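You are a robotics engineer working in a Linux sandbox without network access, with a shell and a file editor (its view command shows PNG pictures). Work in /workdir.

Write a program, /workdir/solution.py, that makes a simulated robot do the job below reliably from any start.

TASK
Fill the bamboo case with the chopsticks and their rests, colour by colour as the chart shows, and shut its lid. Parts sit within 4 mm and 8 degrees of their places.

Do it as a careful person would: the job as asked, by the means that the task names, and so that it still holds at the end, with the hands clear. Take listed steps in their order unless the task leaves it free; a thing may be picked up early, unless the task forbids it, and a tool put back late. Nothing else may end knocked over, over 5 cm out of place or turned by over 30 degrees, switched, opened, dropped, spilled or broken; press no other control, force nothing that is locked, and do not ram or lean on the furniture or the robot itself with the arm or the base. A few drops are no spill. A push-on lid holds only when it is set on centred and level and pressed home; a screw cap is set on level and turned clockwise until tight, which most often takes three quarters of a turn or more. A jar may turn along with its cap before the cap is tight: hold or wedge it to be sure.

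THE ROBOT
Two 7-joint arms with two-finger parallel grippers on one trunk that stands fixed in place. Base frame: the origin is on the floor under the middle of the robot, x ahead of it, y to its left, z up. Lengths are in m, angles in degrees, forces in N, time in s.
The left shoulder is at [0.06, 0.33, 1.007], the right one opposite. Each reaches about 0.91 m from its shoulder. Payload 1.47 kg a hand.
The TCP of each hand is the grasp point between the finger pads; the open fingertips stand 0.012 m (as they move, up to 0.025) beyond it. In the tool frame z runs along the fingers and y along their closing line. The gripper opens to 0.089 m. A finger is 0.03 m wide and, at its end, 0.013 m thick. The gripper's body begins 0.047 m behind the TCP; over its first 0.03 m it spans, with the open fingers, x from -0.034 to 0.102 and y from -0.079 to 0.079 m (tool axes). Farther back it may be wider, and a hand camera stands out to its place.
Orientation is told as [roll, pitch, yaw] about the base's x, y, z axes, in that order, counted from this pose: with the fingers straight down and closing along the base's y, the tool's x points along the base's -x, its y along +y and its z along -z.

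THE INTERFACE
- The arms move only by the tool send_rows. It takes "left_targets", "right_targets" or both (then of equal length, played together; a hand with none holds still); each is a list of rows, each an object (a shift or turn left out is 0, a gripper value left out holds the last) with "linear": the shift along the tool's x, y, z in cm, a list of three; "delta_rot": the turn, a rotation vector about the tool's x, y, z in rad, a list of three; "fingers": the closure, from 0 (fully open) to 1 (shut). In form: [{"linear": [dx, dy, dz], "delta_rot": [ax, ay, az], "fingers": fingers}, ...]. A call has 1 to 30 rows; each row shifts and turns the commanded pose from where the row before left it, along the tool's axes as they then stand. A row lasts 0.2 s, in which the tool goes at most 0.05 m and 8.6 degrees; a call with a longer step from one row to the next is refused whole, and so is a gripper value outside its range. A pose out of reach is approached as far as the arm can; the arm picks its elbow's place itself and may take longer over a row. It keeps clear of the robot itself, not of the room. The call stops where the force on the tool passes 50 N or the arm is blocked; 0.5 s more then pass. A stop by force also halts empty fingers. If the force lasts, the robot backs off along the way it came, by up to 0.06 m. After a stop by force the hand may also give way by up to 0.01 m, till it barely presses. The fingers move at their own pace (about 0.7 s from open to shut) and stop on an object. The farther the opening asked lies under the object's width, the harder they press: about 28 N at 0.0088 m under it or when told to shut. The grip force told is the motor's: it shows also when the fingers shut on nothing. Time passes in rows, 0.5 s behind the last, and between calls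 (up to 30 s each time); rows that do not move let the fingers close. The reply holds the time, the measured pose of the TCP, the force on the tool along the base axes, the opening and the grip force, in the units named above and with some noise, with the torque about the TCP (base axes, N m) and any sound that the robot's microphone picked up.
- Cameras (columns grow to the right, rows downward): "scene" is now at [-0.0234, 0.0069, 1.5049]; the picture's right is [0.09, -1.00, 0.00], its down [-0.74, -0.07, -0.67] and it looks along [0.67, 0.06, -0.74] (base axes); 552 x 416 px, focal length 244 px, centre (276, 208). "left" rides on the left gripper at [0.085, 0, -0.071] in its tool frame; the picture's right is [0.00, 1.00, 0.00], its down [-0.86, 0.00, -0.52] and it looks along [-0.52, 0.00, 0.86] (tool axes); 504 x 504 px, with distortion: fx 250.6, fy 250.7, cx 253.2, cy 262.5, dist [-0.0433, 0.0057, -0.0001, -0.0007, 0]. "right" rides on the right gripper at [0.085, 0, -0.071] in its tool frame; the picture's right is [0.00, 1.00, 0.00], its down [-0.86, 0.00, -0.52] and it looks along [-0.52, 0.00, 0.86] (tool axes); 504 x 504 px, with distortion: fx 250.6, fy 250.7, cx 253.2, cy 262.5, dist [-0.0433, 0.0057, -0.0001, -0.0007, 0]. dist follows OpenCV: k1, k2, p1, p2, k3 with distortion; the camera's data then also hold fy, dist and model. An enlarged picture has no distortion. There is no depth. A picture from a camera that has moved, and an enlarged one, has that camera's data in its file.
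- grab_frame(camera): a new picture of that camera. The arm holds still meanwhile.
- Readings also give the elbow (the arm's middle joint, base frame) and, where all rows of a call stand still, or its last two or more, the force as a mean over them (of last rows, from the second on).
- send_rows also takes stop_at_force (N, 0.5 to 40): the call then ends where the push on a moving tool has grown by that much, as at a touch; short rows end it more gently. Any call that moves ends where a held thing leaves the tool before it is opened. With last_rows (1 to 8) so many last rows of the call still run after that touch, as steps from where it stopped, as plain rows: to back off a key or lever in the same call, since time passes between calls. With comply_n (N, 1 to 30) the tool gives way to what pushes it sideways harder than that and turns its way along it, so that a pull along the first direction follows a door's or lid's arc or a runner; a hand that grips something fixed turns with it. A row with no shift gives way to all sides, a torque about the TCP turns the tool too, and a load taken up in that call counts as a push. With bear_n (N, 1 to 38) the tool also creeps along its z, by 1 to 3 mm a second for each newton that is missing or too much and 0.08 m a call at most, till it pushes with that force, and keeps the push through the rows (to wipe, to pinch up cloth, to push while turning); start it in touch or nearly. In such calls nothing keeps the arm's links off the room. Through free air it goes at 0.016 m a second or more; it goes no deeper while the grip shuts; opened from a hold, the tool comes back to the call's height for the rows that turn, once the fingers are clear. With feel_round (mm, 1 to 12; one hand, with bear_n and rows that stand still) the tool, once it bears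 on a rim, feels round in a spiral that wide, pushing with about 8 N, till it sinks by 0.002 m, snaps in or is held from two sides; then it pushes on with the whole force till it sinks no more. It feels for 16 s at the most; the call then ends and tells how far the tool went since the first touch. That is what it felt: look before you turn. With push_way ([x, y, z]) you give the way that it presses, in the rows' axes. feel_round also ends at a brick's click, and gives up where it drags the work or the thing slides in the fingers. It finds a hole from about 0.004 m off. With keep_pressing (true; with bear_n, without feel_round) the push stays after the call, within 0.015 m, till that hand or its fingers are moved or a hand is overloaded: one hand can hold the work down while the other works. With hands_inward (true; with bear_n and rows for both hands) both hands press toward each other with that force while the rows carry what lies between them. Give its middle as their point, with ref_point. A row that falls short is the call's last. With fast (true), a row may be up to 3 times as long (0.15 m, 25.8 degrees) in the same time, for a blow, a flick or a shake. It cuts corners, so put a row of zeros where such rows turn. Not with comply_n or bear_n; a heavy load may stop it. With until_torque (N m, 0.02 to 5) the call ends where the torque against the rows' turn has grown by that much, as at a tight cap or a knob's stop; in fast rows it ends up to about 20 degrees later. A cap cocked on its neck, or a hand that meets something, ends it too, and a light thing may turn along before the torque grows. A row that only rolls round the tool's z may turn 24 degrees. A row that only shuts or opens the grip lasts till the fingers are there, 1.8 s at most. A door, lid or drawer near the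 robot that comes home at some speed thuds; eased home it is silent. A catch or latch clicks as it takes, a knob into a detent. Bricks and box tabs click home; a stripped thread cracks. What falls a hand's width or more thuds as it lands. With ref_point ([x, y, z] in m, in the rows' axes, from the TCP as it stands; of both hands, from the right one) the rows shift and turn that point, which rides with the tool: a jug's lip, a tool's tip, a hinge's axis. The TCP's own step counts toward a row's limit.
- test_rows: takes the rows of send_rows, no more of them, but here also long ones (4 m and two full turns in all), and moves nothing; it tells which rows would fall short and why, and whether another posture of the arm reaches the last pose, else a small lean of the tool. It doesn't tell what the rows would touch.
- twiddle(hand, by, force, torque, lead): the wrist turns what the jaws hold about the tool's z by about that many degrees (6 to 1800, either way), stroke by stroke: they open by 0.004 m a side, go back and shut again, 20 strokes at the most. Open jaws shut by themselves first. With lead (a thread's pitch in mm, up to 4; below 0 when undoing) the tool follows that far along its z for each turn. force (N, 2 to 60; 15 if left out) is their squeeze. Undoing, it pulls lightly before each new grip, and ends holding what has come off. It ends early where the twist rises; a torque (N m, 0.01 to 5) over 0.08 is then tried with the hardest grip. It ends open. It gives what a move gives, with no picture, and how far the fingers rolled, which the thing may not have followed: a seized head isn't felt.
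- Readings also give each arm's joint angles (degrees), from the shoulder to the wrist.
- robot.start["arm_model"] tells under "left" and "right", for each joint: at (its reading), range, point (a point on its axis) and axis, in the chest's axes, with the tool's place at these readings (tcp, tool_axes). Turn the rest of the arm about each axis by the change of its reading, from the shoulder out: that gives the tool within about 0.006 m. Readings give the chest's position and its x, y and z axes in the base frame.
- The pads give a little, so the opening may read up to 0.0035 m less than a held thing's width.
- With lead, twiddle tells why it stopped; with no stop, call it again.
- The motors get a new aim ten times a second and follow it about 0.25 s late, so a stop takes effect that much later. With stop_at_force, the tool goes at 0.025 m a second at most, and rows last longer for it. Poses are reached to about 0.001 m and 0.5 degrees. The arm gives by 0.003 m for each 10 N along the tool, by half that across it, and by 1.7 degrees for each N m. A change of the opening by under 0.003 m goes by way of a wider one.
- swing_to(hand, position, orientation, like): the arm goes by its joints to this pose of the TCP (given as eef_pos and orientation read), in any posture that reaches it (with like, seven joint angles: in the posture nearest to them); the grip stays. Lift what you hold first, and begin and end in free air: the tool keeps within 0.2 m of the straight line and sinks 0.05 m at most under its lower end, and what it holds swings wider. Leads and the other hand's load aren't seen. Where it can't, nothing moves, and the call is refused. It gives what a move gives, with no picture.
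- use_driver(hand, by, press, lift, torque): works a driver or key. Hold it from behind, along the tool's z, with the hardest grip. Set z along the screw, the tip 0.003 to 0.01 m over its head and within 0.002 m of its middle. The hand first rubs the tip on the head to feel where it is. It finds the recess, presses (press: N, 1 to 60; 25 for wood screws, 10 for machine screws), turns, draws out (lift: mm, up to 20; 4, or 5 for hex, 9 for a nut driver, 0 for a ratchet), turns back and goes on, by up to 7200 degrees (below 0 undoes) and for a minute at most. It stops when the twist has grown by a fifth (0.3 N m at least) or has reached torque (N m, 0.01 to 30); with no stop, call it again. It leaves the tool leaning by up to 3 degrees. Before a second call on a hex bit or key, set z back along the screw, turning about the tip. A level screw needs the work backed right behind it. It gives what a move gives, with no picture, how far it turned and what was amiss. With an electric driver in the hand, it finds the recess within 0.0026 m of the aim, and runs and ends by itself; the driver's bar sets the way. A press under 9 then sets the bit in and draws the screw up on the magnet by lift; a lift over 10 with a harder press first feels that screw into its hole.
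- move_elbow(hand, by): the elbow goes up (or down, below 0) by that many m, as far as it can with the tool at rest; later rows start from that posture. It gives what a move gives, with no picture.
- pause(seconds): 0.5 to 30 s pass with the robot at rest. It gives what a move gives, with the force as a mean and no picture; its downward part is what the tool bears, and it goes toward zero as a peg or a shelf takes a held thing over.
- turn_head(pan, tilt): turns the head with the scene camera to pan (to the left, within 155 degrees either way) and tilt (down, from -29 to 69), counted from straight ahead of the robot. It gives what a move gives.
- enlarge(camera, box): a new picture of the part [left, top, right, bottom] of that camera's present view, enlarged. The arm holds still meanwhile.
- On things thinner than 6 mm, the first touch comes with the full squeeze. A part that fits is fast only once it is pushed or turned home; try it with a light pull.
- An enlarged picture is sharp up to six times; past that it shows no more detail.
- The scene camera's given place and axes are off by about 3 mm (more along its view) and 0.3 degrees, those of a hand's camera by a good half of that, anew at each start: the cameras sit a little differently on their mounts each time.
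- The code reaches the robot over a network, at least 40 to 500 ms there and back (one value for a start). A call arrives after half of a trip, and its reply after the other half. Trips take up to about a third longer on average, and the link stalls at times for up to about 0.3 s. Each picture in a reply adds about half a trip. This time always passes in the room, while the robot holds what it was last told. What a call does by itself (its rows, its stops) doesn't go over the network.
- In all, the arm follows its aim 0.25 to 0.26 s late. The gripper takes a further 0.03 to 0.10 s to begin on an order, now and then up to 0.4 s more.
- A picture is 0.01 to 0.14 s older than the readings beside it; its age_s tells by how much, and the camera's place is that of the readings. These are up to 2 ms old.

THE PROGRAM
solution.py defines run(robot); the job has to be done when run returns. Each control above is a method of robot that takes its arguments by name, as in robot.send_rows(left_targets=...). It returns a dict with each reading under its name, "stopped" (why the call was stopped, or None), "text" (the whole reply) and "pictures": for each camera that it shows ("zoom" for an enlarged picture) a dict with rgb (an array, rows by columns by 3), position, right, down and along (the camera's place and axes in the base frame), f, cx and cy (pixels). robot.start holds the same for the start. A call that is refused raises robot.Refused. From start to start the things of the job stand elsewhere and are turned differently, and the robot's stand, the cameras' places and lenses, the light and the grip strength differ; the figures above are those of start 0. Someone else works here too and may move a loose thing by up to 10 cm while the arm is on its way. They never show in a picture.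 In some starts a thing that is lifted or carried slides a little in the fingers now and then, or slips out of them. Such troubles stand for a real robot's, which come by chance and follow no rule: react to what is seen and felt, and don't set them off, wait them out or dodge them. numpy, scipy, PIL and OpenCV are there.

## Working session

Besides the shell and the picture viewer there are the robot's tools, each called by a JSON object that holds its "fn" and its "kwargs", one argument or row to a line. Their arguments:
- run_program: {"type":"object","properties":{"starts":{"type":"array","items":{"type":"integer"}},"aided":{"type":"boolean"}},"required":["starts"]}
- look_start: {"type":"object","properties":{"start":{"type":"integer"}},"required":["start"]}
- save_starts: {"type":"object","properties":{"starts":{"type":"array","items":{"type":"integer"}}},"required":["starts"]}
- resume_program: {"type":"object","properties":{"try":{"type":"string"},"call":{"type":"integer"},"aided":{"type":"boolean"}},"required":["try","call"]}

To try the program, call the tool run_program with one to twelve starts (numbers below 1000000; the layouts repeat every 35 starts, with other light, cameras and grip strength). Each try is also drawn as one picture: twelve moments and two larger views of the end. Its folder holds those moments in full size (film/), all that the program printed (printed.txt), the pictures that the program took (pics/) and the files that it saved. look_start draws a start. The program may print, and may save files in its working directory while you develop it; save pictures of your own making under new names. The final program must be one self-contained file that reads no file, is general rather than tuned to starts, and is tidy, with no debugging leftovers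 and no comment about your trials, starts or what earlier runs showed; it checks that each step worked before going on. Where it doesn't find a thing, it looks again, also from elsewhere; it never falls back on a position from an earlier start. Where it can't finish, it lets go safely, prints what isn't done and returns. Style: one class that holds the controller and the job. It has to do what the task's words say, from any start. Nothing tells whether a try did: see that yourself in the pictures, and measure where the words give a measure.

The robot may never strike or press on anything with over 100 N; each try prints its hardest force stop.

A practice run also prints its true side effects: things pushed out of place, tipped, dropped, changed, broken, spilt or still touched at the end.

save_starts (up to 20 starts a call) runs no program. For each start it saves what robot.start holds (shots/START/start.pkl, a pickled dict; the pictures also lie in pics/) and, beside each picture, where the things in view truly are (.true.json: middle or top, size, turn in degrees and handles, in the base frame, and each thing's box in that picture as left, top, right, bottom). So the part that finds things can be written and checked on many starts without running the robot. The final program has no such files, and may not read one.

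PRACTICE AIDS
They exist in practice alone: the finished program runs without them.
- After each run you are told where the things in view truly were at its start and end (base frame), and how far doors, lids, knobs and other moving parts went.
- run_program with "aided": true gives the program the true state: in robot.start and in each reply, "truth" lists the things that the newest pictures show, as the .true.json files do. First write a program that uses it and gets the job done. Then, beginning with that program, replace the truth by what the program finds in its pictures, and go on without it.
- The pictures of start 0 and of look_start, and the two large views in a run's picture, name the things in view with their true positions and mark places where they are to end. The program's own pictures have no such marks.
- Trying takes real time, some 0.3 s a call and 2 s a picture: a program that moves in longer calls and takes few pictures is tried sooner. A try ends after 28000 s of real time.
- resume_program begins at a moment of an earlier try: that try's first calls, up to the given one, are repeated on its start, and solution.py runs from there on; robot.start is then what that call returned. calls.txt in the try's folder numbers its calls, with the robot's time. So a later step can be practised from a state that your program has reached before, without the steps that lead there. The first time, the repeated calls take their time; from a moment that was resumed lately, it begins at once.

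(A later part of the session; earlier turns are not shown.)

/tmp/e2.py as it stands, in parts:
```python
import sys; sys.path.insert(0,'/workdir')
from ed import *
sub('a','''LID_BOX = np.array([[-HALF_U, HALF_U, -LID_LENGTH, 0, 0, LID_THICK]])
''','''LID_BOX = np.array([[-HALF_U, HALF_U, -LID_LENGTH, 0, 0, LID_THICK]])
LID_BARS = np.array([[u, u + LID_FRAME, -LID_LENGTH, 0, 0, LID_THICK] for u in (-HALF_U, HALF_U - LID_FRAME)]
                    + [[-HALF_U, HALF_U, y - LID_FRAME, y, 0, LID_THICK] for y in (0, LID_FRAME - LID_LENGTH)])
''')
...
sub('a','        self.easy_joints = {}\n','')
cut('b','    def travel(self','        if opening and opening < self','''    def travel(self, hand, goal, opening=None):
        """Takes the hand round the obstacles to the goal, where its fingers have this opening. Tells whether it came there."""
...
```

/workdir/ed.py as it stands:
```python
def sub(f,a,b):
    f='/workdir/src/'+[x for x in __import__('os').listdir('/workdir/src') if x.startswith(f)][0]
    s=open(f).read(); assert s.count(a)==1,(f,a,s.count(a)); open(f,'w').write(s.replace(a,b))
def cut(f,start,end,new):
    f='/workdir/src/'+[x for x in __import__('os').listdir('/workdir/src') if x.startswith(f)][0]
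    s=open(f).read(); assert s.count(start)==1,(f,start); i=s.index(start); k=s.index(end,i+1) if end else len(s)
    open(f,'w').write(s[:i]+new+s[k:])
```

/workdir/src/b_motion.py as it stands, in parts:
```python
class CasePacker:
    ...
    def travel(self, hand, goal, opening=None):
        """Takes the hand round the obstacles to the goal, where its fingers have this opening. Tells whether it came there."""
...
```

```bash
cd /workdir && cat src/a_head.py src/b_motion.py
```

```text
"""Packs a bamboo gift case with chopsticks and rests as its chart shows, and shuts the lid."""
from collections import Counter
from contextlib import suppress
from functools import partial, reduce
from itertools import groupby, islice, product
from types import SimpleNamespace as Record

import cv2
import numpy as np
from scipy.sparse.csgraph import dijkstra
from scipy.spatial.distance import cdist
from scipy.spatial.transform import Rotation

MM = 0.001
UP = np.array([0.0, 0.0, 1.0])
FINGERS_DOWN = np.diag([-1.0, 1.0, -1.0])
HANDS = {"left": 1, "right": -1}
COLOURS = ("red", "yellow", "green", "blue", "black")

# The arm and its gripper.
UPPER_ARM, FOREARM, FOREARM_KINK = 0.2977, 0.3512, np.radians(12.7)
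WRIST_BACK, WRIST_OFFSET = 0.2468, 0.076
FULL_OPENING, WIDE = 0.0888, 0.08
HAND_CAMERA = np.array([0.085, 0.0, -0.071])
PARKED_JOINTS, READY_JOINTS = [-40, -25, 0, 127, 0, 77, -40], [-17, 18, 0, 80, 0, 82, -17]
MOUNT_LEEWAY = (0.003,) * 3 + (0.005,) * 3
HAND_BOXES = MM * np.array([        # x, y, z ranges in tool axes: housing, plug, camera, flange
    [-34, 34, -54, 54, -155, -46], [-56, -30, -20, 20, -120, -78],
    [30, 110, -17, 17, -125, -62], [-42, 42, -50, 50, -230, -150]])

# The case, in its own axes: u from the pockets to the coloured ends, v toward the hinge, z up.
HALF_U, HALF_V, WALL, RIM, FLOOR = 0.153, 0.107, 0.006, 0.0268, 0.0055
DIVIDER_U, DIVIDER_TOP, RAILS_U, TEETH_TOP = -0.0844, 0.0248, (-0.042, 0.108), 0.024
POCKET_U, POCKET_HALF, POCKET_TOP = -0.1168, (0.0233, 0.00925), 0.0095
ROW_PITCH, PAIR_HALF, STICK_U, STICK_Z = 0.038, 0.008, 0.0328, 0.018
HINGE_V, HINGE_Z, LID_LENGTH, LID_THICK, LID_FRAME = 0.1076, 0.0276, 0.213, 0.006, 0.02
LID_OPEN, LID_SHUT = 120.0, 2.0
CASE_BOX = np.array([[-HALF_U, -HALF_V, -1.0], [HALF_U, HALF_V, 1.0]])
CASE_BOXES = np.array(
    [[u - 0.003, u + 0.003, -HALF_V, HALF_V, 0, top] for u, top in (
        (0.003 - HALF_U, RIM), (HALF_U - 0.003, RIM), (DIVIDER_U, DIVIDER_TOP), (RAILS_U[0], TEETH_TOP), (RAILS_U[1], TEETH_TOP))]
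    + [[-HALF_U, HALF_U, v - 0.003, v + 0.003, 0, RIM] for v in (0.003 - HALF_V, HALF_V - 0.003)]
    + [[u - 0.0035, u + 0.0035, -HALF_V, HALF_V, 0, POCKET_TOP] for u in (POCKET_U - 0.0268, POCKET_U + 0.0268)]
    + [[-HALF_U, DIVIDER_U, v - 0.00975, v + 0.00975, 0, POCKET_TOP] for v in ROW_PITCH * np.arange(-2.5, 3)])
LID_BOX = np.array([[-HALF_U, HALF_U, -LID_LENGTH, 0, 0, LID_THICK]])
LID_BARS = np.array([[u, u + LID_FRAME, -LID_LENGTH, 0, 0, LID_THICK] for u in (-HALF_U, HALF_U - LID_FRAME)]
                    + [[-HALF_U, HALF_U, y - LID_FRAME, y, 0, LID_THICK] for y in (0, LID_FRAME - LID_LENGTH)])

# The parts. A chopstick's x runs toward its coloured end, a rest's z toward its saddle.
STICK_HALF, BAND_START, BUTT_RADIUS, POINT_RADIUS = 0.1125, 0.0525, 0.0036, 0.0017
REST_HALF, SADDLE = np.array([0.022, 0.008, 0.0085]), 0.004
RACK_RAIL, CHART_MIDDLE = 0.074, 0.115

# The ways of working.
LID_REACH, WEDGE, NOTCH, SLIDE, STICK_DIP, PATIENCE = 0.009, 52.0, 0.007, 0.038, 0.0278, 3000
POCKET_TRIES = MM * np.array([(0, 0, 0), (1.7, 0, 0), (-1.7, 0, 0), (0, 1.3, 0), (0, -1.3, 0), (3.4, 0, 0), (-3.4, 0, 0)])

# Patterns as seen from above: a colour, a stroke (x, y to x, y in mm) that has it, and strokes beside it that don't.
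CASE_PATTERN = [("wood", (-140, -104, 140, -104), (-140, -140, 140, -140), (-10, -70, 80, -70)),
                ("wood", (-10, 104, 80, 104), (-10, 65, 80, 65)), ("wood", (150, -95, 150, 95), (190, -95, 190, 95)),
                ("wood", (108, -80, 108, 80), (70, -80, 70, 80)), ("wood", (-42, -80, -42, 80), (0, -80, 0, 80)),
                ("wood", (-84, -80, -84, 80), (0, -80, 0, 80)), ("wood", (-150, -95, -150, 95), (-190, -95, -190, 95))]
STICK_PATTERN = [(None, (58, 0, 106, 0), (58, 8, 106, 8), (58, -8, 106, -8)), (None, (96, 0, 108, 0), (120, 0, 130, 0)),
                 (None, (56, 0, 68, 0), (32, 0, 44, 0)), ("wood", (-100, 0, 45, 0), (-100, 8, 45, 8), (-100, -8, 45, -8))]
REST_PATTERN = [(None, (-17, side * 4, 17, side * 4), (-17, side * 18, 17, side * 18)) for side in (-1, 1)]
REST_PATTERN += [(None, (end * 15, -4, end * 15, 4), (end * 33, -4, end * 33, 4)) for end in (-1, 1)]
DOUBTFUL = 0.7
COARSE, FINE = (0.02, 0.012, 0.008), (0.005, 0.003, 0.002, 0.001, 0.001)


def unit(v):
    v = np.asarray(v, float)
    return v / (np.linalg.norm(v, axis=-1, keepdims=True) + 1e-12)


def turn(axis, degrees):
    """The rotation about an axis, given as a vector or as one of "x", "y", "z"."""
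    axis = np.eye(3)["xyz".index(axis)] if isinstance(axis, str) else unit(axis)
    return cv2.Rodrigues(axis * np.radians(degrees))[0]


def rotvec(R):
    return Rotation.from_matrix(R).as_rotvec()


def angle_between(A, B):
    return np.degrees(np.arccos(np.clip((np.trace(A.T @ B) - 1) / 2, -1, 1)))


def level_axes(direction):
    """Axes with x along the direction and z as nearly upward as that allows."""
    x = unit(direction)
    y = unit(np.cross(UP, x))
    return np.stack([x, y, np.cross(x, y)], 1)


def line(a, b, step):
    a, b = np.asarray(a, float), np.asarray(b, float)
    return np.linspace(a, b, int(np.linalg.norm(b - a) / step) + 2)


def stick_radius(x):
    return np.interp(x, [-STICK_HALF, BAND_START], [POINT_RADIUS, BUTT_RADIUS])


def fingertip(opening):
    """How far the fingertips stand beyond the TCP: they swing on 55 mm links."""
    return np.sqrt(0.055 ** 2 - (opening / 2 - 0.009) ** 2) - 0.0298


def box_distance(points, low, high):
    d = np.maximum(low - points, points - high)
    return np.linalg.norm(np.maximum(d, 0), axis=-1) + np.minimum(d.max(-1), 0)


def crosses(points, eye, boxes):
    """Whether a box stands between each point and the eye."""
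    way = (eye - points)[:, None] + 1e-12
    a, b = (boxes[:, ::2] - points[:, None]) / way, (boxes[:, 1::2] - points[:, None]) / way
    enter, leave = np.minimum(a, b).max(2), np.maximum(a, b).min(2)
    return (leave > np.maximum(enter, 0) + 0.001).any(1)


def segment_distance(points, a, b):
    t = np.clip((points - a) @ (b - a) / ((b - a) @ (b - a) + 1e-12), 0, 1)
    return np.linalg.norm(points - a - t[..., None] * (b - a), axis=-1)


class CasePacker:
    """Controller and job. A pose is a pair (position, axes) in the base frame."""

    def __init__(self, robot):
        self.robot = robot
        self.reading = robot.start
        chest = np.array(robot.start["chest position"])
        self.shoulder = {h: chest + robot.start["arm_model"][h]["point"][0] for h in HANDS}
        self.aim = {h: self.pose(h) for h in HANDS}
        self.held = dict.fromkeys(HANDS)
        self.easy_joints = {}
        self.mounts = {camera: np.zeros(6) for camera in ("scene", *HANDS)}
        self.table = None
        self.case = None
        self.lid_angle = LID_OPEN
        self.home = None
        self.far_edge = None
        self.fixtures = []
        self.vacated = []
        self.racked = []
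        self.slots = []
        self.parts = [Record(number=number, kind=kind, colour=colour, pose=None, roll=0, in_hand=None, mirages=[], failures=Counter())
                      for number, (kind, colour) in enumerate(product(("chopstick", "chopstick", "rest"), COLOURS))]

    # ------------------------------------------------------------------ moving the arms

    def pose(self, hand):
        turned = Rotation.from_euler("xyz", self.reading[hand + "_orientation"], degrees=True)
        return np.array(self.reading[hand + "_eef_pos"]), turned.as_matrix() @ FINGERS_DOWN

    def opening(self, hand):
        return self.reading[hand + "_grip_width"]

    @staticmethod
    def rows(start, path, step, degrees):
        """Rows that lead from the start through the poses of the path."""
        rows = []
        p, R = start
        for q, S in path:
            spin = rotvec(R.T @ S)
            count = int(max(np.linalg.norm(q - p) / step, np.degrees(np.linalg.norm(spin)) / degrees)) + 1
            for _ in range(count):
                rows.append({"linear": (100 * R.T @ (q - p) / count).tolist(), "delta_rot": (spin / count).tolist()})
                R = R @ cv2.Rodrigues(spin / count)[0]
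            p, R = q, S
        return rows

    def move(self, hand, path, step=0.04, opening=None, touch=None):
        """Follows the path. Tells whether the hand came to its end."""
        rows = self.rows(self.aim[hand], path, step, 8.0) + [{"linear": [0.0, 0.0, 0.0]}]
        if opening is not None:
            rows[0]["fingers"] = float(np.clip(1 - opening / FULL_OPENING, 0, 1))
        options = {"stop_at_force": touch} if touch else {}
        for first in range(0, len(rows), 30):
            self.reading = self.robot.send_rows(**{hand + "_targets": rows[first:first + 30]}, **options)
            if self.reading["stopped"]:
                break
        (p, R), (q, S) = self.pose(hand), path[-1]
        miss = np.linalg.norm(p - q)
        arrived = not self.reading["stopped"] and miss < 0.01 and angle_between(R, S) < 2.5
        if not arrived and not touch: log('    MOVE FAILED', hand, self.reading['stopped'], np.round(1000 * (p - q), 1), '%.1f' % angle_between(R, S), self.reading[hand + '_joint angles'], self.reading[hand + '_contact_force'])
        if sound(self.reading): log('    SOUND', sound(self.reading))
        trust = 0.5 if arrived and miss < 0.0015 else 1.0
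        self.aim[hand] = q + trust * (p - q), S @ cv2.Rodrigues(trust * rotvec(S.T @ R))[0]
        return arrived

    def creep(self, hand, goal, way, touch, stages=(0.028, 0.012)):
        """Nears the goal along a line, in stages, till it touches. Gives the way still to go."""
        p, R = goal
        if all(self.move(hand, [(p + distance * way, R)], step=0.012) for distance in stages):
            self.move(hand, [goal], step=0.003, touch=touch)
        log('    creep', np.round(1000 * (self.pose(hand)[0] - p), 1), self.reading[hand + '_contact_force'], bool(self.reading['stopped']))
        return (self.pose(hand)[0] - p) @ way

    def glide(self, hand, shift, step=0.01, touch=None):
        p, R = self.aim[hand]
        return self.move(hand, [(p + shift, R)], step=step, touch=touch)

    def set_fingers(self, hand, opening):
        closure = float(np.clip(1 - opening / FULL_OPENING, 0, 1))
        self.reading = self.robot.send_rows(**{hand + "_targets": [{"fingers": closure}]})
        return self.opening(hand)

    # ------------------------------------------------------------------ what the arms can do

    def posture(self, hand, pose, reserve=1):
        """Wrist and elbow of the arm with its elbow up, and the strain (0 is easy) of that posture.
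        None where the joints can't do it, or have less left than the reserve that plans keep."""
        p, R = pose
        shoulder, z = self.shoulder[hand], R[:, 2]
        crown = p - WRIST_BACK * z
        forearm = crown - shoulder
        for i in range(3):
            inward = -unit(forearm - (forearm @ z) * z)
            wrist = crown + WRIST_OFFSET * inward
            span = np.linalg.norm(wrist - shoulder)
            if i == 0:
                stretch = span
                if stretch > 0.643 - 0.005 * reserve or stretch < 0.2:
                    return None
            along = (wrist - shoulder) / span
            above = unit(UP - along[2] * along)
            x = min((span ** 2 + UPPER_ARM ** 2 - FOREARM ** 2) / (2 * span), UPPER_ARM)
            rise = np.sqrt(UPPER_ARM ** 2 - x ** 2)
            slope = np.arctan2(rise, span - x) + FOREARM_KINK
            forearm = np.cos(slope) * along - np.sin(slope) * above
        bend = np.degrees(np.arccos(np.clip(forearm @ z, -1, 1)))
        twist = np.degrees(np.arccos(np.clip(inward @ R[:, 0], -1, 1)))
        if bend < 15 + 3 * reserve or twist < 19 + 3 * reserve or inward @ (crown - shoulder) > 0:
            return None
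        strain = max(0, stretch - 0.61) / 0.03 + max(0, 50 - twist) / 25 + max(0, 30 - bend) / 12
        return Record(crown=crown, wrist=wrist, elbow=shoulder + x * along + rise * above, strain=strain)

    def heading(self, hand, pose):
        """The tool's lean (a rotation vector) and its yaw, unwrapped so that the last joint can follow."""
        p, R = pose
        axis = np.cross(-UP, R[:, 2])
        lean = unit(axis) * np.arctan2(np.linalg.norm(axis), -R[2, 2])
        x = cv2.Rodrigues(-lean)[0] @ R[:, 0]
        reach = p - WRIST_BACK * R[:, 2] - self.shoulder[hand]
        bearing = np.degrees(np.arctan2(reach[1], reach[0]))
        return lean, bearing + (np.degrees(np.arctan2(-x[1], -x[0])) - bearing) % 360

    def blend(self, hand, a, b):
        """Poses from a to b, turning the way that keeps the last joint off its ends."""
        (lean_a, yaw_a), (lean_b, yaw_b) = self.heading(hand, a), self.heading(hand, b)
        turning = abs(yaw_b - yaw_a) + np.degrees(np.linalg.norm(lean_b - lean_a))
        count = int(max(np.linalg.norm(b[0] - a[0]) / 0.03, turning / 7.5)) + 1
        return [(a[0] + t * (b[0] - a[0]),
                 cv2.Rodrigues(lean_a + t * (lean_b - lean_a))[0] @ turn("z", yaw_a + t * (yaw_b - yaw_a)) @ FINGERS_DOWN)
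                for t in np.arange(1, count + 1) / count]

    # ------------------------------------------------------------------ what stands in the way

    def from_case(self, points):
        p, R = self.case
        return p + np.asarray(points, float) @ R.T

    def to_case(self, points):
        p, R = self.case
        return (np.asarray(points, float) - p) @ R

    def in_case(self, point):
        return box_distance(self.to_case(point), *CASE_BOX) < 0

    @staticmethod
    def lid_point(u, radius, depth, degrees):
        """A point of the lid in the case's axes; depth counts from its inner face outward."""
        c, s = np.cos(np.radians(degrees)), np.sin(np.radians(degrees))
        return np.stack(np.broadcast_arrays(u, HINGE_V - radius * c + depth * s, HINGE_Z + radius * s + depth * c), -1)

    @staticmethod
    def balls(points, radius):
        points = np.asarray(points).reshape(-1, 3)
        return np.column_stack([points, np.broadcast_to(radius, len(points))])

    def part_balls(self, part, pose=None):
        p, R = pose or part.pose
        if part.kind == "chopstick":
            x = np.linspace(-STICK_HALF + 0.002, STICK_HALF - 0.002, 56)
            return self.balls(p + x[:, None] * R[:, 0], stick_radius(x))
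        grid = np.array(list(product(np.linspace(-1, 1, 9), (-1, 0, 1), (-1, 0, 1))))
        return self.balls(p + (grid * (REST_HALF - 0.002)) @ R.T, 0.002)

    def lid_balls(self, degrees, step=0.008):
        r = LID_THICK / 2
        u, radius = np.meshgrid(line([r - HALF_U], [HALF_U - r], step), line([r], [LID_LENGTH - r], step))
        return self.balls(self.from_case(self.lid_point(u, radius, r, degrees)), r)

    def obstacles(self, without=None, lid=True):
        """Everything known on the table, as balls (x, y, z, radius)."""
        r = 0.001
        bars = [(side * (HALF_U - WALL / 2), RIM) for side in (-1, 1)]
        bars += [(DIVIDER_U, DIVIDER_TOP)] + [(u, TEETH_TOP) for u in RAILS_U]
        edges = [line((u + e, -HALF_V, top - r), (u + e, HALF_V, top - r), 0.004) for u, top in bars for e in (-0.002, 0.002)]
        edges += [line((-HALF_U, side * v, RIM - r), (HALF_U, side * v, RIM - r), 0.004)
                  for side in (-1, 1) for v in (HALF_V - r, HALF_V - WALL + r)]
        balls = [self.balls(self.from_case(np.vstack(edges)), r)] + self.fixtures
        balls += [self.part_balls(part) for part in self.parts if part is not without and part.pose]
        return np.vstack(balls + ([self.lid_balls(self.lid_angle)] if lid else []))

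    def ground(self, points):
        """The height of the table, or of the case's floor, under the points."""
        u, v, _ = self.to_case(points).T
        inside = (abs(u) < HALF_U) & (abs(v) < HALF_V)
        return self.table + np.where(inside, np.where(u < DIVIDER_U, POCKET_TOP, FLOOR), 0.0)

    @staticmethod
    def finger_distance(local, opening, solid):
        """Distances of points, given in tool axes, from the two fingers and, if solid, the gap between them."""
        tip = fingertip(opening)
        folded = np.column_stack([abs(local[:, :2]), local[:, 2]])
        thickness = 0.010 + np.clip(0.25 * (tip - local[:, 2]), 0, 0.0033)
        high = np.column_stack(np.broadcast_arrays(0.0155, opening / 2 + thickness, tip))
        return box_distance(folded, np.array([-1, -1 if solid else opening / 2, -0.05]), high)

    def headroom(self, pose, opening):
        """How high the fingertips stand over the ground."""
        p, R = pose
        corners = p + np.array([(x, y * (opening / 2 + 0.010), fingertip(opening)) for x in (-0.0145, 0.0145) for y in (-1, 1)]) @ R.T
        return (corners[:, 2] - self.ground(corners)).min()

    def clearance(self, hand, pose, opening, balls, moving=False):
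        """The least room round the fingers and, less a margin, the arm. On the move, the hand's load counts too."""
        p, R = pose
        arm = self.posture(hand, pose, reserve=0)
        if arm is None:
            return -1.0
        tip = fingertip(opening)
        room = self.headroom(pose, opening) + 0.001
        boxes = np.vstack([HAND_BOXES, [-0.014, 0.014, -opening / 2 - 0.039, opening / 2 + 0.039, -0.05, tip - 0.038]])
        low, high = boxes[:, ::2], boxes[:, 1::2]
        room = min(room, p[2] + np.minimum(low * R[2], high * R[2]).sum(1).min() - self.table - 0.012)
        local = (balls[:, :3] - p) @ R
        near = (local[:, 0] ** 2 + local[:, 1] ** 2 < 0.17 ** 2) & (local[:, 2] < 0.1)
        if near.any():
            points, radii = local[near], balls[near, 3]
            room = min(room, (self.finger_distance(points, opening, moving) - radii).min())
            back = points[:, 2] < 0.02
            if back.any():
                room = min(room, (box_distance(points[back, None], low, high).min(1) - radii[back]).min() - 0.005)
            if moving and self.held[hand]:
                a, b, radius = self.load(self.held[hand])
                room = min(room, (segment_distance(points, a, b) - radii).min() - radius)
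        tall = balls[balls[:, 2] > min(arm.crown[2], arm.wrist[2]) - 0.13]
        if len(tall):
            links = ((arm.crown, arm.crown - 0.02 * R[:, 2], 0.062), (arm.crown, arm.wrist, 0.062), (arm.wrist, arm.elbow, 0.07))
            room = min([room] + [(segment_distance(tall[:, :3], a, b) - tall[:, 3]).min() - r - 0.008 for a, b, r in links])
        return min(room, min(arm.crown[2], arm.wrist[2]) - self.table - 0.1)

    def vias(self, hand, poses, wide):
        """Poses round the given ones by which a way might lead: higher, nearer the shoulder and, if wide, aside."""
        u, v, _ = self.case[1].T
        for p, R in poses:
            home = unit((self.shoulder[hand] - p) * [1, 1, 0])
            shifts = [pull * home for pull in (0.0, 0.07, 0.16)]
            shifts += [0.26 * home] + [size * way for size in (0.04, 0.12) for way in (u, -u, v, -v)] if wide else []
            turns = [R, poses[0][1], poses[-1][1], turn("z", self.heading(hand, (p, R))[1]) @ FINGERS_DOWN]
            for shift, way, rise, S in product(shifts, (UP, -R[:, 2]), (0.0, 0.05, 0.11, 0.19), turns):
                yield p + rise * way + shift, S

    def route(self, hand, start, goal, opening, wide=False):
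        """A short and free path between two poses, or None. A load is kept well over the table."""
        def room(pose):
            return self.clearance(hand, pose, opening, balls, moving=True)

        def need(pose):
            eased = [least + 0.1 * np.linalg.norm(pose[0] - p) + 0.00005 * angle_between(pose[1], R) for (p, R), least in ends]
            return min(0.005 if wide else 0.012, *eased)

        def free(a, b):
            path = self.blend(hand, a, b)
            return all(room(pose) >= need(pose) for pose in path[2::4] + path[::4] + path[1::2])

        balls = self.obstacles(without=self.held[hand])
        if room(goal) < -0.001:
            return None
        ends = [(pose, max(-0.004, room(pose) - 0.002)) for pose in (start, goal)]
        direct = self.blend(hand, start, goal)
        if free(start, goal):
            return direct
        nodes, corner = [start, goal], np.minimum(start[0], goal[0])
        for via in self.vias(hand, (start, direct[len(direct) // 2], goal), wide):
            fresh = all(np.linalg.norm(via[0] - q) > 0.025 or angle_between(via[1], S) > 10 for q, S in nodes)
            if fresh and via[0][2] >= corner[2] - 0.01 and room(via) >= need(via) + 0.003:
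                nodes.append(via)
        places = np.array([np.r_[p, 0.1 * lean, 0.001 * yaw] for p, R in nodes for lean, yaw in [self.heading(hand, (p, R))]])
        overhang = (corner[0] - places[:, 0]).clip(0) * bool(self.held[hand])
        lengths = cdist(places, places)
        lengths += 20 * wide * lengths ** 2 + 0.02 + overhang + overhang[:, None]
        checked = set()
        lengths[0, 1] = lengths[1, 0] = np.inf
        for _ in range(1500):
            before = dijkstra(lengths, indices=1, return_predecessors=True)[1]
            if before[0] < 0:
                break
            chain = [0]
            while chain[-1] != 1:
                chain.append(before[chain[-1]])
            for i, k in zip(chain, chain[1:]):
                if (i, k) not in checked and not free(nodes[i], nodes[k]):
                    lengths[i, k] = lengths[k, i] = np.inf
                    break
                checked.add((i, k))
            else:
                return [pose for i, k in zip(chain, chain[1:]) for pose in self.blend(hand, nodes[i], nodes[k])]
        return None if wide else self.route(hand, start, goal, opening, wide=True)

    def in_reach(self, hand, path):
        """Whether the robot expects the arm to follow the path, from the posture that it is in."""
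        rows = self.rows(self.aim[hand], path[::-(len(path) // 29 + 1)][::-1], 2.0, 181.0)
        with suppress(self.robot.Refused):
            text = self.robot.test_rows(**{hand + "_targets": rows})["text"]
            if "fall short" in text: log('    OUT OF REACH', len(rows), text, self.reading[hand + '_joint angles'], '%.3f' % self.droop(hand))
            return "fall short" not in text
        return False

    def travel(self, hand, goal, opening=None):
        """Takes the hand round the obstacles to the goal, where its fingers have this opening. Tells whether it came there."""
        for other in HANDS:
            if other != hand and not np.allclose(goal[0], self.parking(hand)[0]) and not self.park(other):
                return False
        if opening and opening < self.opening(hand) - 0.001:
            self.set_fingers(hand, opening)
        path = self.route(hand, self.aim[hand], goal, self.opening(hand))
        if path is None: log('    NO ROUTE', hand, self.aim[hand][0], goal[0])
        if path is None or not (self.in_reach(hand, path) or self.lift_elbow(hand) and self.in_reach(hand, path)):
            return False
        if not self.move(hand, path):
            if self.reading["stopped"] and (self.holds(hand) or not self.held[hand]):
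                raise InterruptedError("the %s hand bumped into something" % hand)
            return False
        if opening and opening > self.opening(hand) + 0.001:
            self.set_fingers(hand, opening)
        return True

    def parking(self, hand):
        spot = np.array([0.33, self.shoulder[hand][1] + 0.23 * HANDS[hand], self.shoulder[hand][2] + 0.04])
        return spot, turn("z", 180.0) @ FINGERS_DOWN

    def droop(self, hand):
        """How much lower the elbow hangs than the plans take it to."""
        arm = self.posture(hand, self.aim[hand], reserve=0)
        return arm.elbow[2] - self.reading[hand + "_elbow"][2] if arm else 0.0

    def lift_elbow(self, hand):
        """Lifts the elbow if it hangs low. Tells whether it did."""
        droop = float(self.droop(hand))
        if droop > 0.02:
            with suppress(self.robot.Refused):
                self.reading = self.robot.move_elbow(hand=hand, by=droop)
                log('    elbow', '%.3f -> %.3f' % (droop, self.droop(hand)))
                return True
        return False

    def park(self, hand):
        """Takes the empty hand to the side and brings its arm back to the easy posture. Tells whether it is there."""
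        p, _ = goal = self.parking(hand)
        for _ in range(4):
            if np.linalg.norm(self.aim[hand][0] - p) < 0.02 or self.travel(hand, goal):
                break
            self.move(hand, [self.backed(self.aim[hand], 0.03, 0.06)], touch=15)
        strayed = abs(np.subtract(self.reading[hand + "_joint angles"], self.easy_joints[hand])).max() > 40
        if strayed and self.aim[hand][0][2] > p[2] - 0.05:
            with suppress(self.robot.Refused):
                self.reading = self.robot.swing_to(hand=hand, position=p.tolist(), orientation=[0.0, 0.0, 180.0], like=self.easy_joints[hand])
                self.aim[hand] = self.pose(hand)
                log('    swung', self.reading[hand + '_joint angles'], '%.3f' % self.droop(hand), self.reading['stopped'])
        return np.linalg.norm(self.aim[hand][0] - p) < 0.02

    def unfold(self, hand):
        """The first move: to the side, while the last joint turns toward the middle of its range."""
        (p, R), (q, S) = self.aim[hand], self.parking(hand)
        yaw = self.heading(hand, (p, R))[1]
        joint = HANDS[hand] * self.reading[hand + "_joint angles"][6]
        start = yaw + 360 * round((joint + 180 - yaw) / 360)
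        path = [(p + min(1.0, 1.5 * t) * (q - p), turn("z", t * (180 - start)) @ R) for t in np.linspace(0.04, 1, 25)]
        self.move(hand, path + [(q, S)])
        self.lift_elbow(hand)
        self.easy_joints[hand] = list(self.reading[hand + "_joint angles"])
        log('unfolded', hand, self.easy_joints[hand], '%.3f' % self.droop(hand))

    def viewpoints(self, hand, target, distance, leans):
        """Free poses from which the hand's camera looks at the target."""
        balls, poses, (hinge, lid) = self.obstacles(), [], self.lid_pose(self.lid_angle)
        around = target + 0.06 * np.array(list(product((-1, 0, 1), (-1, 0, 1), (0.5,))))
        for (lean, bearing), yaw in product([(0, 0)] + list(product(leans, range(0, 360, 45))), range(0, 360, 30)):
            sight = turn("z", bearing) @ turn("y", lean) @ turn("z", yaw - bearing) @ FINGERS_DOWN
            R = sight @ turn("y", 21)
            eye = target - distance * sight[:, 2]
            pose = eye - R @ HAND_CAMERA, R
            arm = self.posture(hand, pose)
            if arm and arm.strain < 0.7 and self.clearance(hand, pose, WIDE, balls, moving=True) > 0.03:
                hidden = crosses((around - hinge) @ lid, (eye - hinge) @ lid, LID_BOX).mean()
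                poses.append(Record(pose=pose, eye=eye, yaw=self.heading(hand, pose)[1], lean=lean, hidden=hidden))
        return [spot for spot in poses if spot.hidden < min(other.hidden for other in poses) + 0.25]
```

```bash
cd /workdir && python - <<'EOF'
s=open('/tmp/e2.py').read()
i=s.index("cut('b','    def travel(self'")
open('/tmp/e3.py','w').write("import sys; sys.path.insert(0,'/workdir')\nfrom ed import *\nsub('a','        self.easy_joints = {}\\n','') if 'easy_joints = {}' in open('/workdir/src/a_head.py').read() else sub('b','        self.easy_joints = {}\\n','')\n"+s[i:])
EOF
cp -r src src_pre_e3; python /tmp/e3.py && sh mk.sh && grep -n easy_joints src/*.py dev_d.py; cat src/c_plan.py src/d_act.py
```

```text
    # ------------------------------------------------------------------ choosing grips

    @staticmethod
    def load(part):
        """The held part as a thick segment in tool axes."""
        p, R = part.in_hand
        half, radius = (STICK_HALF, BUTT_RADIUS) if part.kind == "chopstick" else (0.016, 0.012)
        return p - half * R[:, 0], p + half * R[:, 0], radius

    def grips(self, part):
        """Ways to hold the part, cheapest first: the tool's pose in the part's axes, and the width there."""
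        sides, pitches = (0, 180), (0, -10, 10, -20, 20, -30, 30)
        if part.kind == "chopstick":
            grips = [self.stick_grip(part, *way) for way in product(sides, pitches, (-0.045, -0.025, 0.0, 0.025, 0.045))]
        else:
            grips = [self.side_grip(*way) for way in product(sides, pitches, (0.0, -0.015, 0.015))]
            grips += [self.end_grip(*way) for way in product((90, -90), (0, -15, 15, -30, 30, -45, 45), (0.0, -0.005, 0.005, -0.01, 0.01))]
        return sorted(grips, key=lambda grip: grip.cost)

    @staticmethod
    def grip(name, R, tips, width, cost):
        return Record(name=name, pose=(tips - fingertip(width) * R[:, 2], R), width=width, cost=cost)

    def stick_grip(self, part, side, pitch, spot):
        """The pads hold a tapered stick with their corners toward the butt: these have to reach under its axis."""
        R = turn("y", pitch) @ turn("z", side) @ FINGERS_DOWN
        slant, rise = abs(R[0, 2]), max(R[0, 2], 0.0)
        centre = part.pose[0] + spot * part.pose[1][:, 0]
        depth = np.clip(centre[2] - self.ground([centre])[0] - 0.0008, 0.0015, min(0.004 + 0.003 * slant + 0.02 * rise, 0.009))
        cost = (pitch / 18) ** 2 + ((spot - 0.01) / 0.045) ** 2 + 4 * (rise > 0.1 and depth - 0.0285 * rise < 0.002)
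        return self.grip((side, spot), R, np.array([spot, 0, 0.014 * slant - depth]), 2 * float(stick_radius(spot)), cost)

    def side_grip(self, side, pitch, spot):
        R = turn("y", pitch) @ turn("z", side) @ FINGERS_DOWN
        tips = np.array([spot - 0.012 * R[0, 2], 0, 0.014 * abs(R[0, 2]) - 0.0015])
        return self.grip((side, spot), R, tips, 2 * REST_HALF[1], (pitch / 18) ** 2 + 400 * abs(spot))

    def end_grip(self, side, lean, spot=0.0):
        """A grip on a rest's two ends. The fingers don't fit into a pocket that way."""
        R = turn("x", lean) @ turn("z", side) @ FINGERS_DOWN
        tips = np.array([0, spot, 0.0145 * abs(R[1, 2]) - 0.006])
        return self.grip("ends", R, tips, 2 * REST_HALF[0], 4 + (lean / 30) ** 2 + 400 * abs(spot))

    @staticmethod
    def hand_pose(part_pose, grip, roll=0.0):
        (p, R), (q, S) = part_pose, grip.pose
        R = R @ turn("x", roll)
        return p + R @ q, R @ S

    @staticmethod
    def backed(pose, distance, rise=0.0):
        return pose[0] - distance * pose[1][:, 2] + rise * UP, pose[1]

    def best_pick(self, hand, part, grip, balls):
        """The easiest way to take the part with this grip: a round stick may be taken at any roll."""
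        best = None
        for roll in (0, -10, 10, -20, 20, -27, 27, -34, 34, -41, 41) if part.kind == "chopstick" else (0,):
            cost = (roll / 20) ** 2
            pose = self.hand_pose(part.pose, grip, roll)
            lifted = self.backed(pose, 0.0, 0.012)
            stations = [pose, lifted, self.backed(lifted, 0.04), self.backed(pose, 0.06)]
            arms = [self.posture(hand, station) for station in stations]
            if None in arms or (best and cost + arms[0].strain >= best.cost):
                continue
            for gap, price in ((0.010, 0.0), (0.006, 0.7), (0.0035, 2.5)):
                opening = grip.width + gap
                room = self.clearance(hand, pose, opening, balls)
                if room > 0.0008:
                    room = min([room] + [self.clearance(hand, station, opening, balls) for station in stations[1:]])
                total = cost + price + arms[0].strain + max(0, 0.003 - room) / 0.001
                if room > 0.0008 and (best is None or total < best.cost):
                    best = Record(roll=roll, opening=opening, cost=total)
                if room > 0.003:
                    break
        return best

    def best_drop(self, hand, part, grip, seat, balls):
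        """The gentlest way to let the part go at its seat: its roll there, and its height over the seat."""
        stick = part.kind == "chopstick"
        rolls = (0, -7, 7, -14, 14, -21, 21, -28, 28) if stick else (0, -4, 4, -8, 8, -11, 11)
        heights = (0.001, 0.0025, 0.004, 0.0055, 0.007) if stick else (0.0,)
        opening = grip.width + 0.0035
        best = None
        for flip, roll in product((0,) if stick else (0, 180), rolls):
            cost = (roll / (25 if stick else 4)) ** 2
            base = seat[0] + (0 if stick else REST_HALF[1] * abs(np.sin(np.radians(roll)))) * UP
            pose = self.hand_pose((base, seat[1] @ turn("z", flip)), grip, roll)
            arms = [self.posture(hand, station) for station in (pose, self.backed(pose, 0, 0.03), self.backed(pose, 0.05))]
            if None in arms:
                continue
            for height in heights:
                total = cost + arms[0].strain + height / 0.002
                if best and total >= best.cost:
                    break
                room = self.clearance(hand, self.backed(pose, 0, height), opening, balls)
                total += max(0, 0.002 - room) / 0.0005
                if room > 0.0002 and (best is None or total < best.cost):
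                    best = Record(pose=(base + height * UP, seat[1] @ turn("z", flip)), roll=roll, cost=total)
        return best

    def plan_transfer(self, part, seat, picks, enough=0.0):
        """The best plan, or the first that is good enough, to take the part to the seat with one hand.
        picks keeps what is known of the ways to take the part where it lies."""
        balls = self.obstacles(without=part)
        there = self.part_balls(part, seat)
        for other in self.parts:
            if other is not part and other.pose and cdist(there[:, :3], self.part_balls(other)[:, :3]).min() < 0.005:
                return None
        best = None
        for index, (grip, hand) in enumerate(product(self.grips(part), HANDS)):
            if best and best.cost < max(grip.cost + 0.5, enough):
                break
            if index not in picks:
                picks[index] = self.best_pick(hand, part, grip, balls)
            drop = picks[index] and self.best_drop(hand, part, grip, seat, balls)
            if drop:
                cost = grip.cost + picks[index].cost + drop.cost + 1.5 * part.failures[hand, grip.name]
                if best is None or cost < best.cost:
                    best = Record(part=part, hand=hand, grip=grip, pick=picks[index], seat=seat, drop=drop, cost=cost)
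        return best

    def plan_righting(self, part):
        """A plan that takes a toppled rest by its ends and gives it most of a quarter turn toward upright."""
        p, R = part.pose
        balls = self.obstacles(without=part)
        senses = {90: (-1,), 180: (-1, 1), 270: (1,)}[part.roll]
        for (swing, lean), sense, side, hand in product(((80, 40), (80, 25), (80, 55), (65, 20), (65, 45), (65, 5), (65, 60)),
                                                        senses, (90, -90), HANDS):
            grip, drop = self.end_grip(side, -sense * lean), Record(pose=(p + 0.004 * UP, R @ turn("x", sense * swing)), roll=0)
            pick = Record(roll=0, opening=grip.width + 0.008)
            poses = [self.backed(self.hand_pose(pose, grip), distance) for pose in (part.pose, drop.pose) for distance in (0, 0.06)]
            if all(self.posture(hand, pose) and self.clearance(hand, pose, pick.opening, balls) > 0.001 for pose in poses):
                return Record(part=part, hand=hand, grip=grip, pick=pick, seat=None, drop=drop, cost=9)
        return None

    def stopovers(self, part):
        """Free places where a part may be set down on its way."""
        empty = [slot for slot in self.slots[::-1] if not slot.part]
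        places = [self.seat(slot) for slot in empty if slot.kind == part.kind and not part.roll]
        if part.kind == "rest":
            floor = [self.from_case([u, slot.v, FLOOR + REST_HALF[2]]) for slot in empty if slot.kind == "rest" for u in (0.0, 0.06)]
            places = [(p, turn("z", yaw)) for p in self.vacated + floor for yaw in (0, 90, 45, 135)] + places
        return places + [pose for pose in self.racked if part.kind == "chopstick"]

    def plan_next(self, part, seat):
        """The next step that brings the part nearer to its seat: straight there, upright, or to a stopover."""
        def onward(picks, enough):
            return self.plan_righting(part) if part.roll else self.plan_transfer(part, seat, picks, enough)

        picks, here = {}, part.pose
        plan = onward(picks, 0.0)
        for stop in [] if plan else self.stopovers(part):
            first = self.plan_transfer(part, stop, picks, np.inf)
            part.pose = stop
            possible = first and onward({}, np.inf)
            part.pose = here
            if possible:
                return self.plan_transfer(part, stop, picks)
        return plan

    def plan_room(self, part, slot):
        """A small slide of the case over free table after which the part can be brought to its slot, or None."""
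        p, R = here = self.case
        seated = [slot.part for slot in self.slots]
        things = np.vstack(self.fixtures + [self.part_balls(other) for other in self.parts if other.pose and other not in seated])
        for way in (0, -1, 0), (1, -1, 0), (-1, -1, 0), (1, 0, 0), (-1, 0, 0):
            shift = self.home + SLIDE * R @ unit(way) - p
            self.place_case((p + shift, R))
            ahead = (things[:, :3] - p) @ shift > 0
            gaps = box_distance(self.to_case(things[ahead, :3]), *CASE_BOX)
            possible = np.linalg.norm(shift) > 0.01 and gaps.min(initial=1) > 0.015 and self.plan_next(part, self.seat(slot))
            self.place_case(here)
            if possible:
                return shift
        return None

    def seat(self, slot):
        place = (STICK_U, slot.v, STICK_Z) if slot.kind == "chopstick" else (POCKET_U, slot.v, FLOOR + REST_HALF[2])
        return self.from_case(place), self.case[1]

    # ------------------------------------------------------------------ taking and putting down

    def examine(self, hand, part, poses, opening=None):
        """Looks at the part from the poses and notes how it lies. Tells whether it is where it was thought to be."""
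        (p, R), roll = part.pose, part.roll
        pictures = [self.snap(hand) for pose in poses if pose is not None and self.travel(hand, pose, opening)][::-1]
        if not pictures:
            return False
        if self.in_case(p) and not self.track_case(pictures[::-1]):
            self.regain_case()
            return False
        result = self.fit_part(part, pictures, part.pose, roll, (0.007,) + FINE)
        if result.share < 0.75:
            result = max(result, self.best_stance(part, pictures, part.pose), key=lambda result: result.share)
        newest = self.match(pictures[:1], partial(self.part_outline, part, result.roll), result.pose)
        log('    examine', part.colour, part.kind, '%.2f %.2f' % (result.share, newest), result.roll, np.round(1000 * (result.pose[0] - p) @ R, 1), np.round(np.degrees(rotvec(R.T @ result.pose[1])), 1), self.err(part, result.pose))
        if result.share > 0.55 and newest > 0.3:
            part.pose, part.roll = result.pose, result.roll
        elif not any(self.spot_part(part, some, p, 0.15, 0.65) for some in (pictures, pictures[:1])):
            part.mirages.append((p, R))
            return False
        return part.roll == roll and np.linalg.norm(part.pose[0] - p) < 0.006 and abs(part.pose[1][:, 0] @ R[:, 0]) > 0.99

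    def aside(self, hand, part, hover, opening):
        """A pose beside the hover from which the part is well seen at another angle."""
        (p, R), balls = hover, self.obstacles()
        back = -0.04 if part.kind == "chopstick" and part.pose[1][:, 0] @ R[:, 0] < 0 else 0.0
        for x, y, z in [(x, side * y, z) for y, z in ((0.06, -0.025), (0.04, -0.04), (0.06, 0.0)) for x in (back, 0.0)
                        for side in sorted((-1, 1), key=lambda side: -side * R[2, 1])] + [(-0.05, 0, -0.03), (0.04, 0, -0.04), (0, 0, -0.06)]:
            pose = p + R @ [x, y, z], R
            if self.clearance(hand, pose, opening, balls) > 0.008:
                return pose
        return None

    def holds(self, hand):
        return self.opening(hand) > 0.002

    def take(self, plan):
        """Looks closely at the part, grips it and lifts it. Tells whether the hand holds it."""
        part, hand, grip, opening = plan.part, plan.hand, plan.grip, plan.pick.opening
        hover = self.backed(self.hand_pose(part.pose, grip, plan.pick.roll), 0.05)
        part.failures[hand, grip.name] += 1
        facing = part.pose[1][:, 0]
        if not self.examine(hand, part, [self.aside(hand, part, hover, opening), hover], opening):
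            return False
        if part.pose[1][:, 0] @ facing < 0 or np.linalg.norm(self.aim[hand][0] - hover[0]) > 0.01:
            return False
        pose = self.hand_pose(part.pose, grip, plan.pick.roll)
        pose = self.backed(pose, 0.0, max(0.0, 0.0003 - self.headroom(pose, grip.width)))
        short = self.creep(hand, pose, -pose[1][:, 2], touch=5)
        width = self.set_fingers(hand, 0.0) if short < 0.004 else 0.0
        log('    gripped %.4f of %.4f' % (width, grip.width), self.reading[hand + '_contact_force'])
        if abs(width - grip.width) < 0.0035 + 0.1 * grip.width and self.holds(hand):
            p, R = self.pose(hand)
            S = R.T @ part.pose[1] @ turn("x", plan.pick.roll)
            if grip.name != "ends":
                S = cv2.Rodrigues(np.cross(S[:, 0], unit(S[:, 0] * [1, 0, 1])))[0] @ S
            part.in_hand = R.T @ (part.pose[0] - p) * [1, 0, 1], S
            plan.origin, self.held[hand] = self.aim[hand], part
            lifted = self.backed(self.aim[hand], 0.0, 0.012)
            self.move(hand, [lifted, self.backed(lifted, 0.02), self.backed(lifted, 0.04)], step=0.007)
            log('    lifted', self.opening(hand), self.reading[hand + '_contact_force'])
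            if self.holds(hand):
                self.note_vacancy(part)
                return True
        self.let_go(hand, opening)
        return False

    def note_vacancy(self, part):
        if not self.in_case(part.pose[0]):
            if part.kind == "rest":
                self.vacated.append(part.pose[0])
            elif self.is_racked(part):
                self.racked.append(part.pose)

    def is_racked(self, part):
        p, R = part.pose
        return part.kind == "chopstick" and abs(p[2] - self.table - STICK_Z) < 0.004 and abs(R[2, 0]) < 0.02

    def let_go(self, hand, opening):
        self.held[hand] = None
        self.set_fingers(hand, opening)
        self.move(hand, [self.backed(self.aim[hand], 0.05)], step=0.012)

    def carried(self, hand):
        """The pose of the part in this hand."""
        (p, R), (q, S) = self.pose(hand), self.held[hand].in_hand
        return p + R @ q, R @ S

    def lower_stick(self, hand, goal, height):
        """Dips the butt under the rim and draws it to the end wall, so that the point clears the divider."""
        (p, R), along = goal, self.case[1][:, 0]
        dipped = p + (self.table + STICK_DIP - height) * UP
        self.creep(hand, (dipped - 0.0015 * along, R), UP, touch=8, stages=(0.01,))
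        self.move(hand, [(dipped + 0.0017 * along, R), (p + 0.0008 * along, R)], step=0.002, touch=8)
        log('    lowered', np.round(1000 * (self.pose(hand)[0] - p) @ self.case[1], 1), self.reading[hand + '_contact_force'], bool(self.reading['stopped']))

    def lower_rest(self, hand, goal):
        """Feels round for the pocket. A rest that has slid in the fingers is in it where it goes clearly deepest."""
        def feel(offset):
            if shorts:
                self.glide(hand, 0.006 * UP)
            return self.creep(hand, (goal[0] + self.case[1] @ offset, goal[1]), UP, touch=3, stages=(0.012,))

        shorts = []
        for offset in POCKET_TRIES:
            shorts.append(feel(offset))
            if shorts[-1] < 0.002 or not self.holds(hand):
                return
            if np.ptp(shorts) > 0.003:
                break
        best = np.flatnonzero(np.array(shorts) < min(shorts) + 0.001)[0]
        if best < len(shorts) - 1:
            feel(POCKET_TRIES[best])

    def put(self, plan):
        """Carries the part to its seat and lets it go there. Tells whether it came so far."""
        part, hand, drop = plan.part, plan.hand, plan.drop
        in_case, origin = self.in_case(drop.pose[0]), part.pose
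        anchor = self.to_case(drop.pose[0]), self.case[1].T @ drop.pose[1]

        def goal(rise=0.0):
            p, R = (self.from_case(anchor[0]), self.case[1] @ anchor[1]) if in_case else drop.pose
            R = R @ turn("x", drop.roll) @ part.in_hand[1].T
            return p - R @ part.in_hand[0] + rise * UP, R

        case_stands = True
        for _ in range(4):
            if not self.travel(hand, goal(0.03)) or not self.holds(hand):
                break
            part.pose = self.carried(hand)
            if not in_case:
                self.creep(hand, goal(), UP, touch=3, stages=(0.012,))
                break
            case_stands = self.track_case([self.snap(hand)]) or self.track_case([self.snap(hand)], FINE, 0.003)
            if not case_stands:
                break
            if np.linalg.norm(goal(0.03)[0] - self.aim[hand][0]) < 0.008:
                self.move(hand, [goal(0.022)], step=0.01)
                if part.kind == "chopstick":
                    self.lower_stick(hand, goal(), drop.pose[0][2])
                else:
                    self.lower_rest(hand, goal())
                break
        arrived = np.linalg.norm(self.pose(hand)[0] - goal()[0]) < 0.015
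        if arrived:
            p, R = self.carried(hand)
            part.pose = np.r_[p[:2], (plan.seat or origin)[0][2]], level_axes(R[:, 0])
            self.let_go(hand, plan.grip.width + 0.0035)
        elif self.holds(hand):
            part.pose = origin
            self.put_back(plan)
        else:
            log('    SLIPPED')
            part.pose = self.held[hand] = None
        if not case_stands:
            self.regain_case()
        return arrived

    def put_back(self, plan):
        """Sets a part that can't be delivered down where it was taken."""
        hand, pose = plan.hand, plan.origin
        log('    PUT BACK')
        if self.travel(hand, self.backed(pose, 0.04, 0.012)):
            self.move(hand, [self.backed(pose, 0.0, 0.012), self.backed(pose, 0.0, 0.001)], step=0.01, touch=3)
            self.let_go(hand, plan.pick.opening)
        else:
            self.set_down(hand)

    def set_down(self, hand):
        """Lowers what the hand holds till it touches, and lets it go."""
        part = self.held[hand]
        if self.holds(hand):
            self.glide(hand, (self.table - self.carried(hand)[0][2]) * UP, touch=3)
        part.pose = None
        self.let_go(hand, self.opening(hand) + 0.006)

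    def slide_case(self, shift):
        """Takes the case by its front wall and draws it over the table."""
        balls = self.obstacles()
        balls = balls[~((abs(self.to_case(balls[:, :3])[:, 1] + HALF_V - WALL / 2) < 0.004) & (balls[:, 2] < self.table + RIM))]
        for u, pitch, side, hand in product((0.0, 0.03, 0.06), (0, -20, 20), (0, 180), HANDS):
            R = self.case[1] @ turn("y", pitch) @ turn("z", side) @ FINGERS_DOWN
            pose = self.from_case([u, WALL / 2 - HALF_V, RIM - 0.007]) - fingertip(WALL) * R[:, 2], R
            arms = [self.posture(hand, station) for station in (pose, (pose[0] + shift, R))]
            if None not in arms and max(arm.strain for arm in arms) < 0.5 and self.clearance(hand, pose, 0.014, balls) > 0.001:
                if not self.travel(hand, self.backed(pose, 0.05), opening=0.014):
                    continue
                if self.creep(hand, pose, -R[:, 2], touch=5) < 0.003 and self.set_fingers(hand, 0.0) > 0.002:
                    start = self.pose(hand)[0]
                    self.glide(hand, shift, step=0.004, touch=25)
                    log('    slid', np.round(1000 * (self.pose(hand)[0] - start), 1), self.reading[hand + '_contact_force'])
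                    self.place_case((self.case[0] + (self.pose(hand)[0] - start) * [1, 1, 0], self.case[1]))
                self.let_go(hand, 0.014)
                self.regain_case()
                return
```

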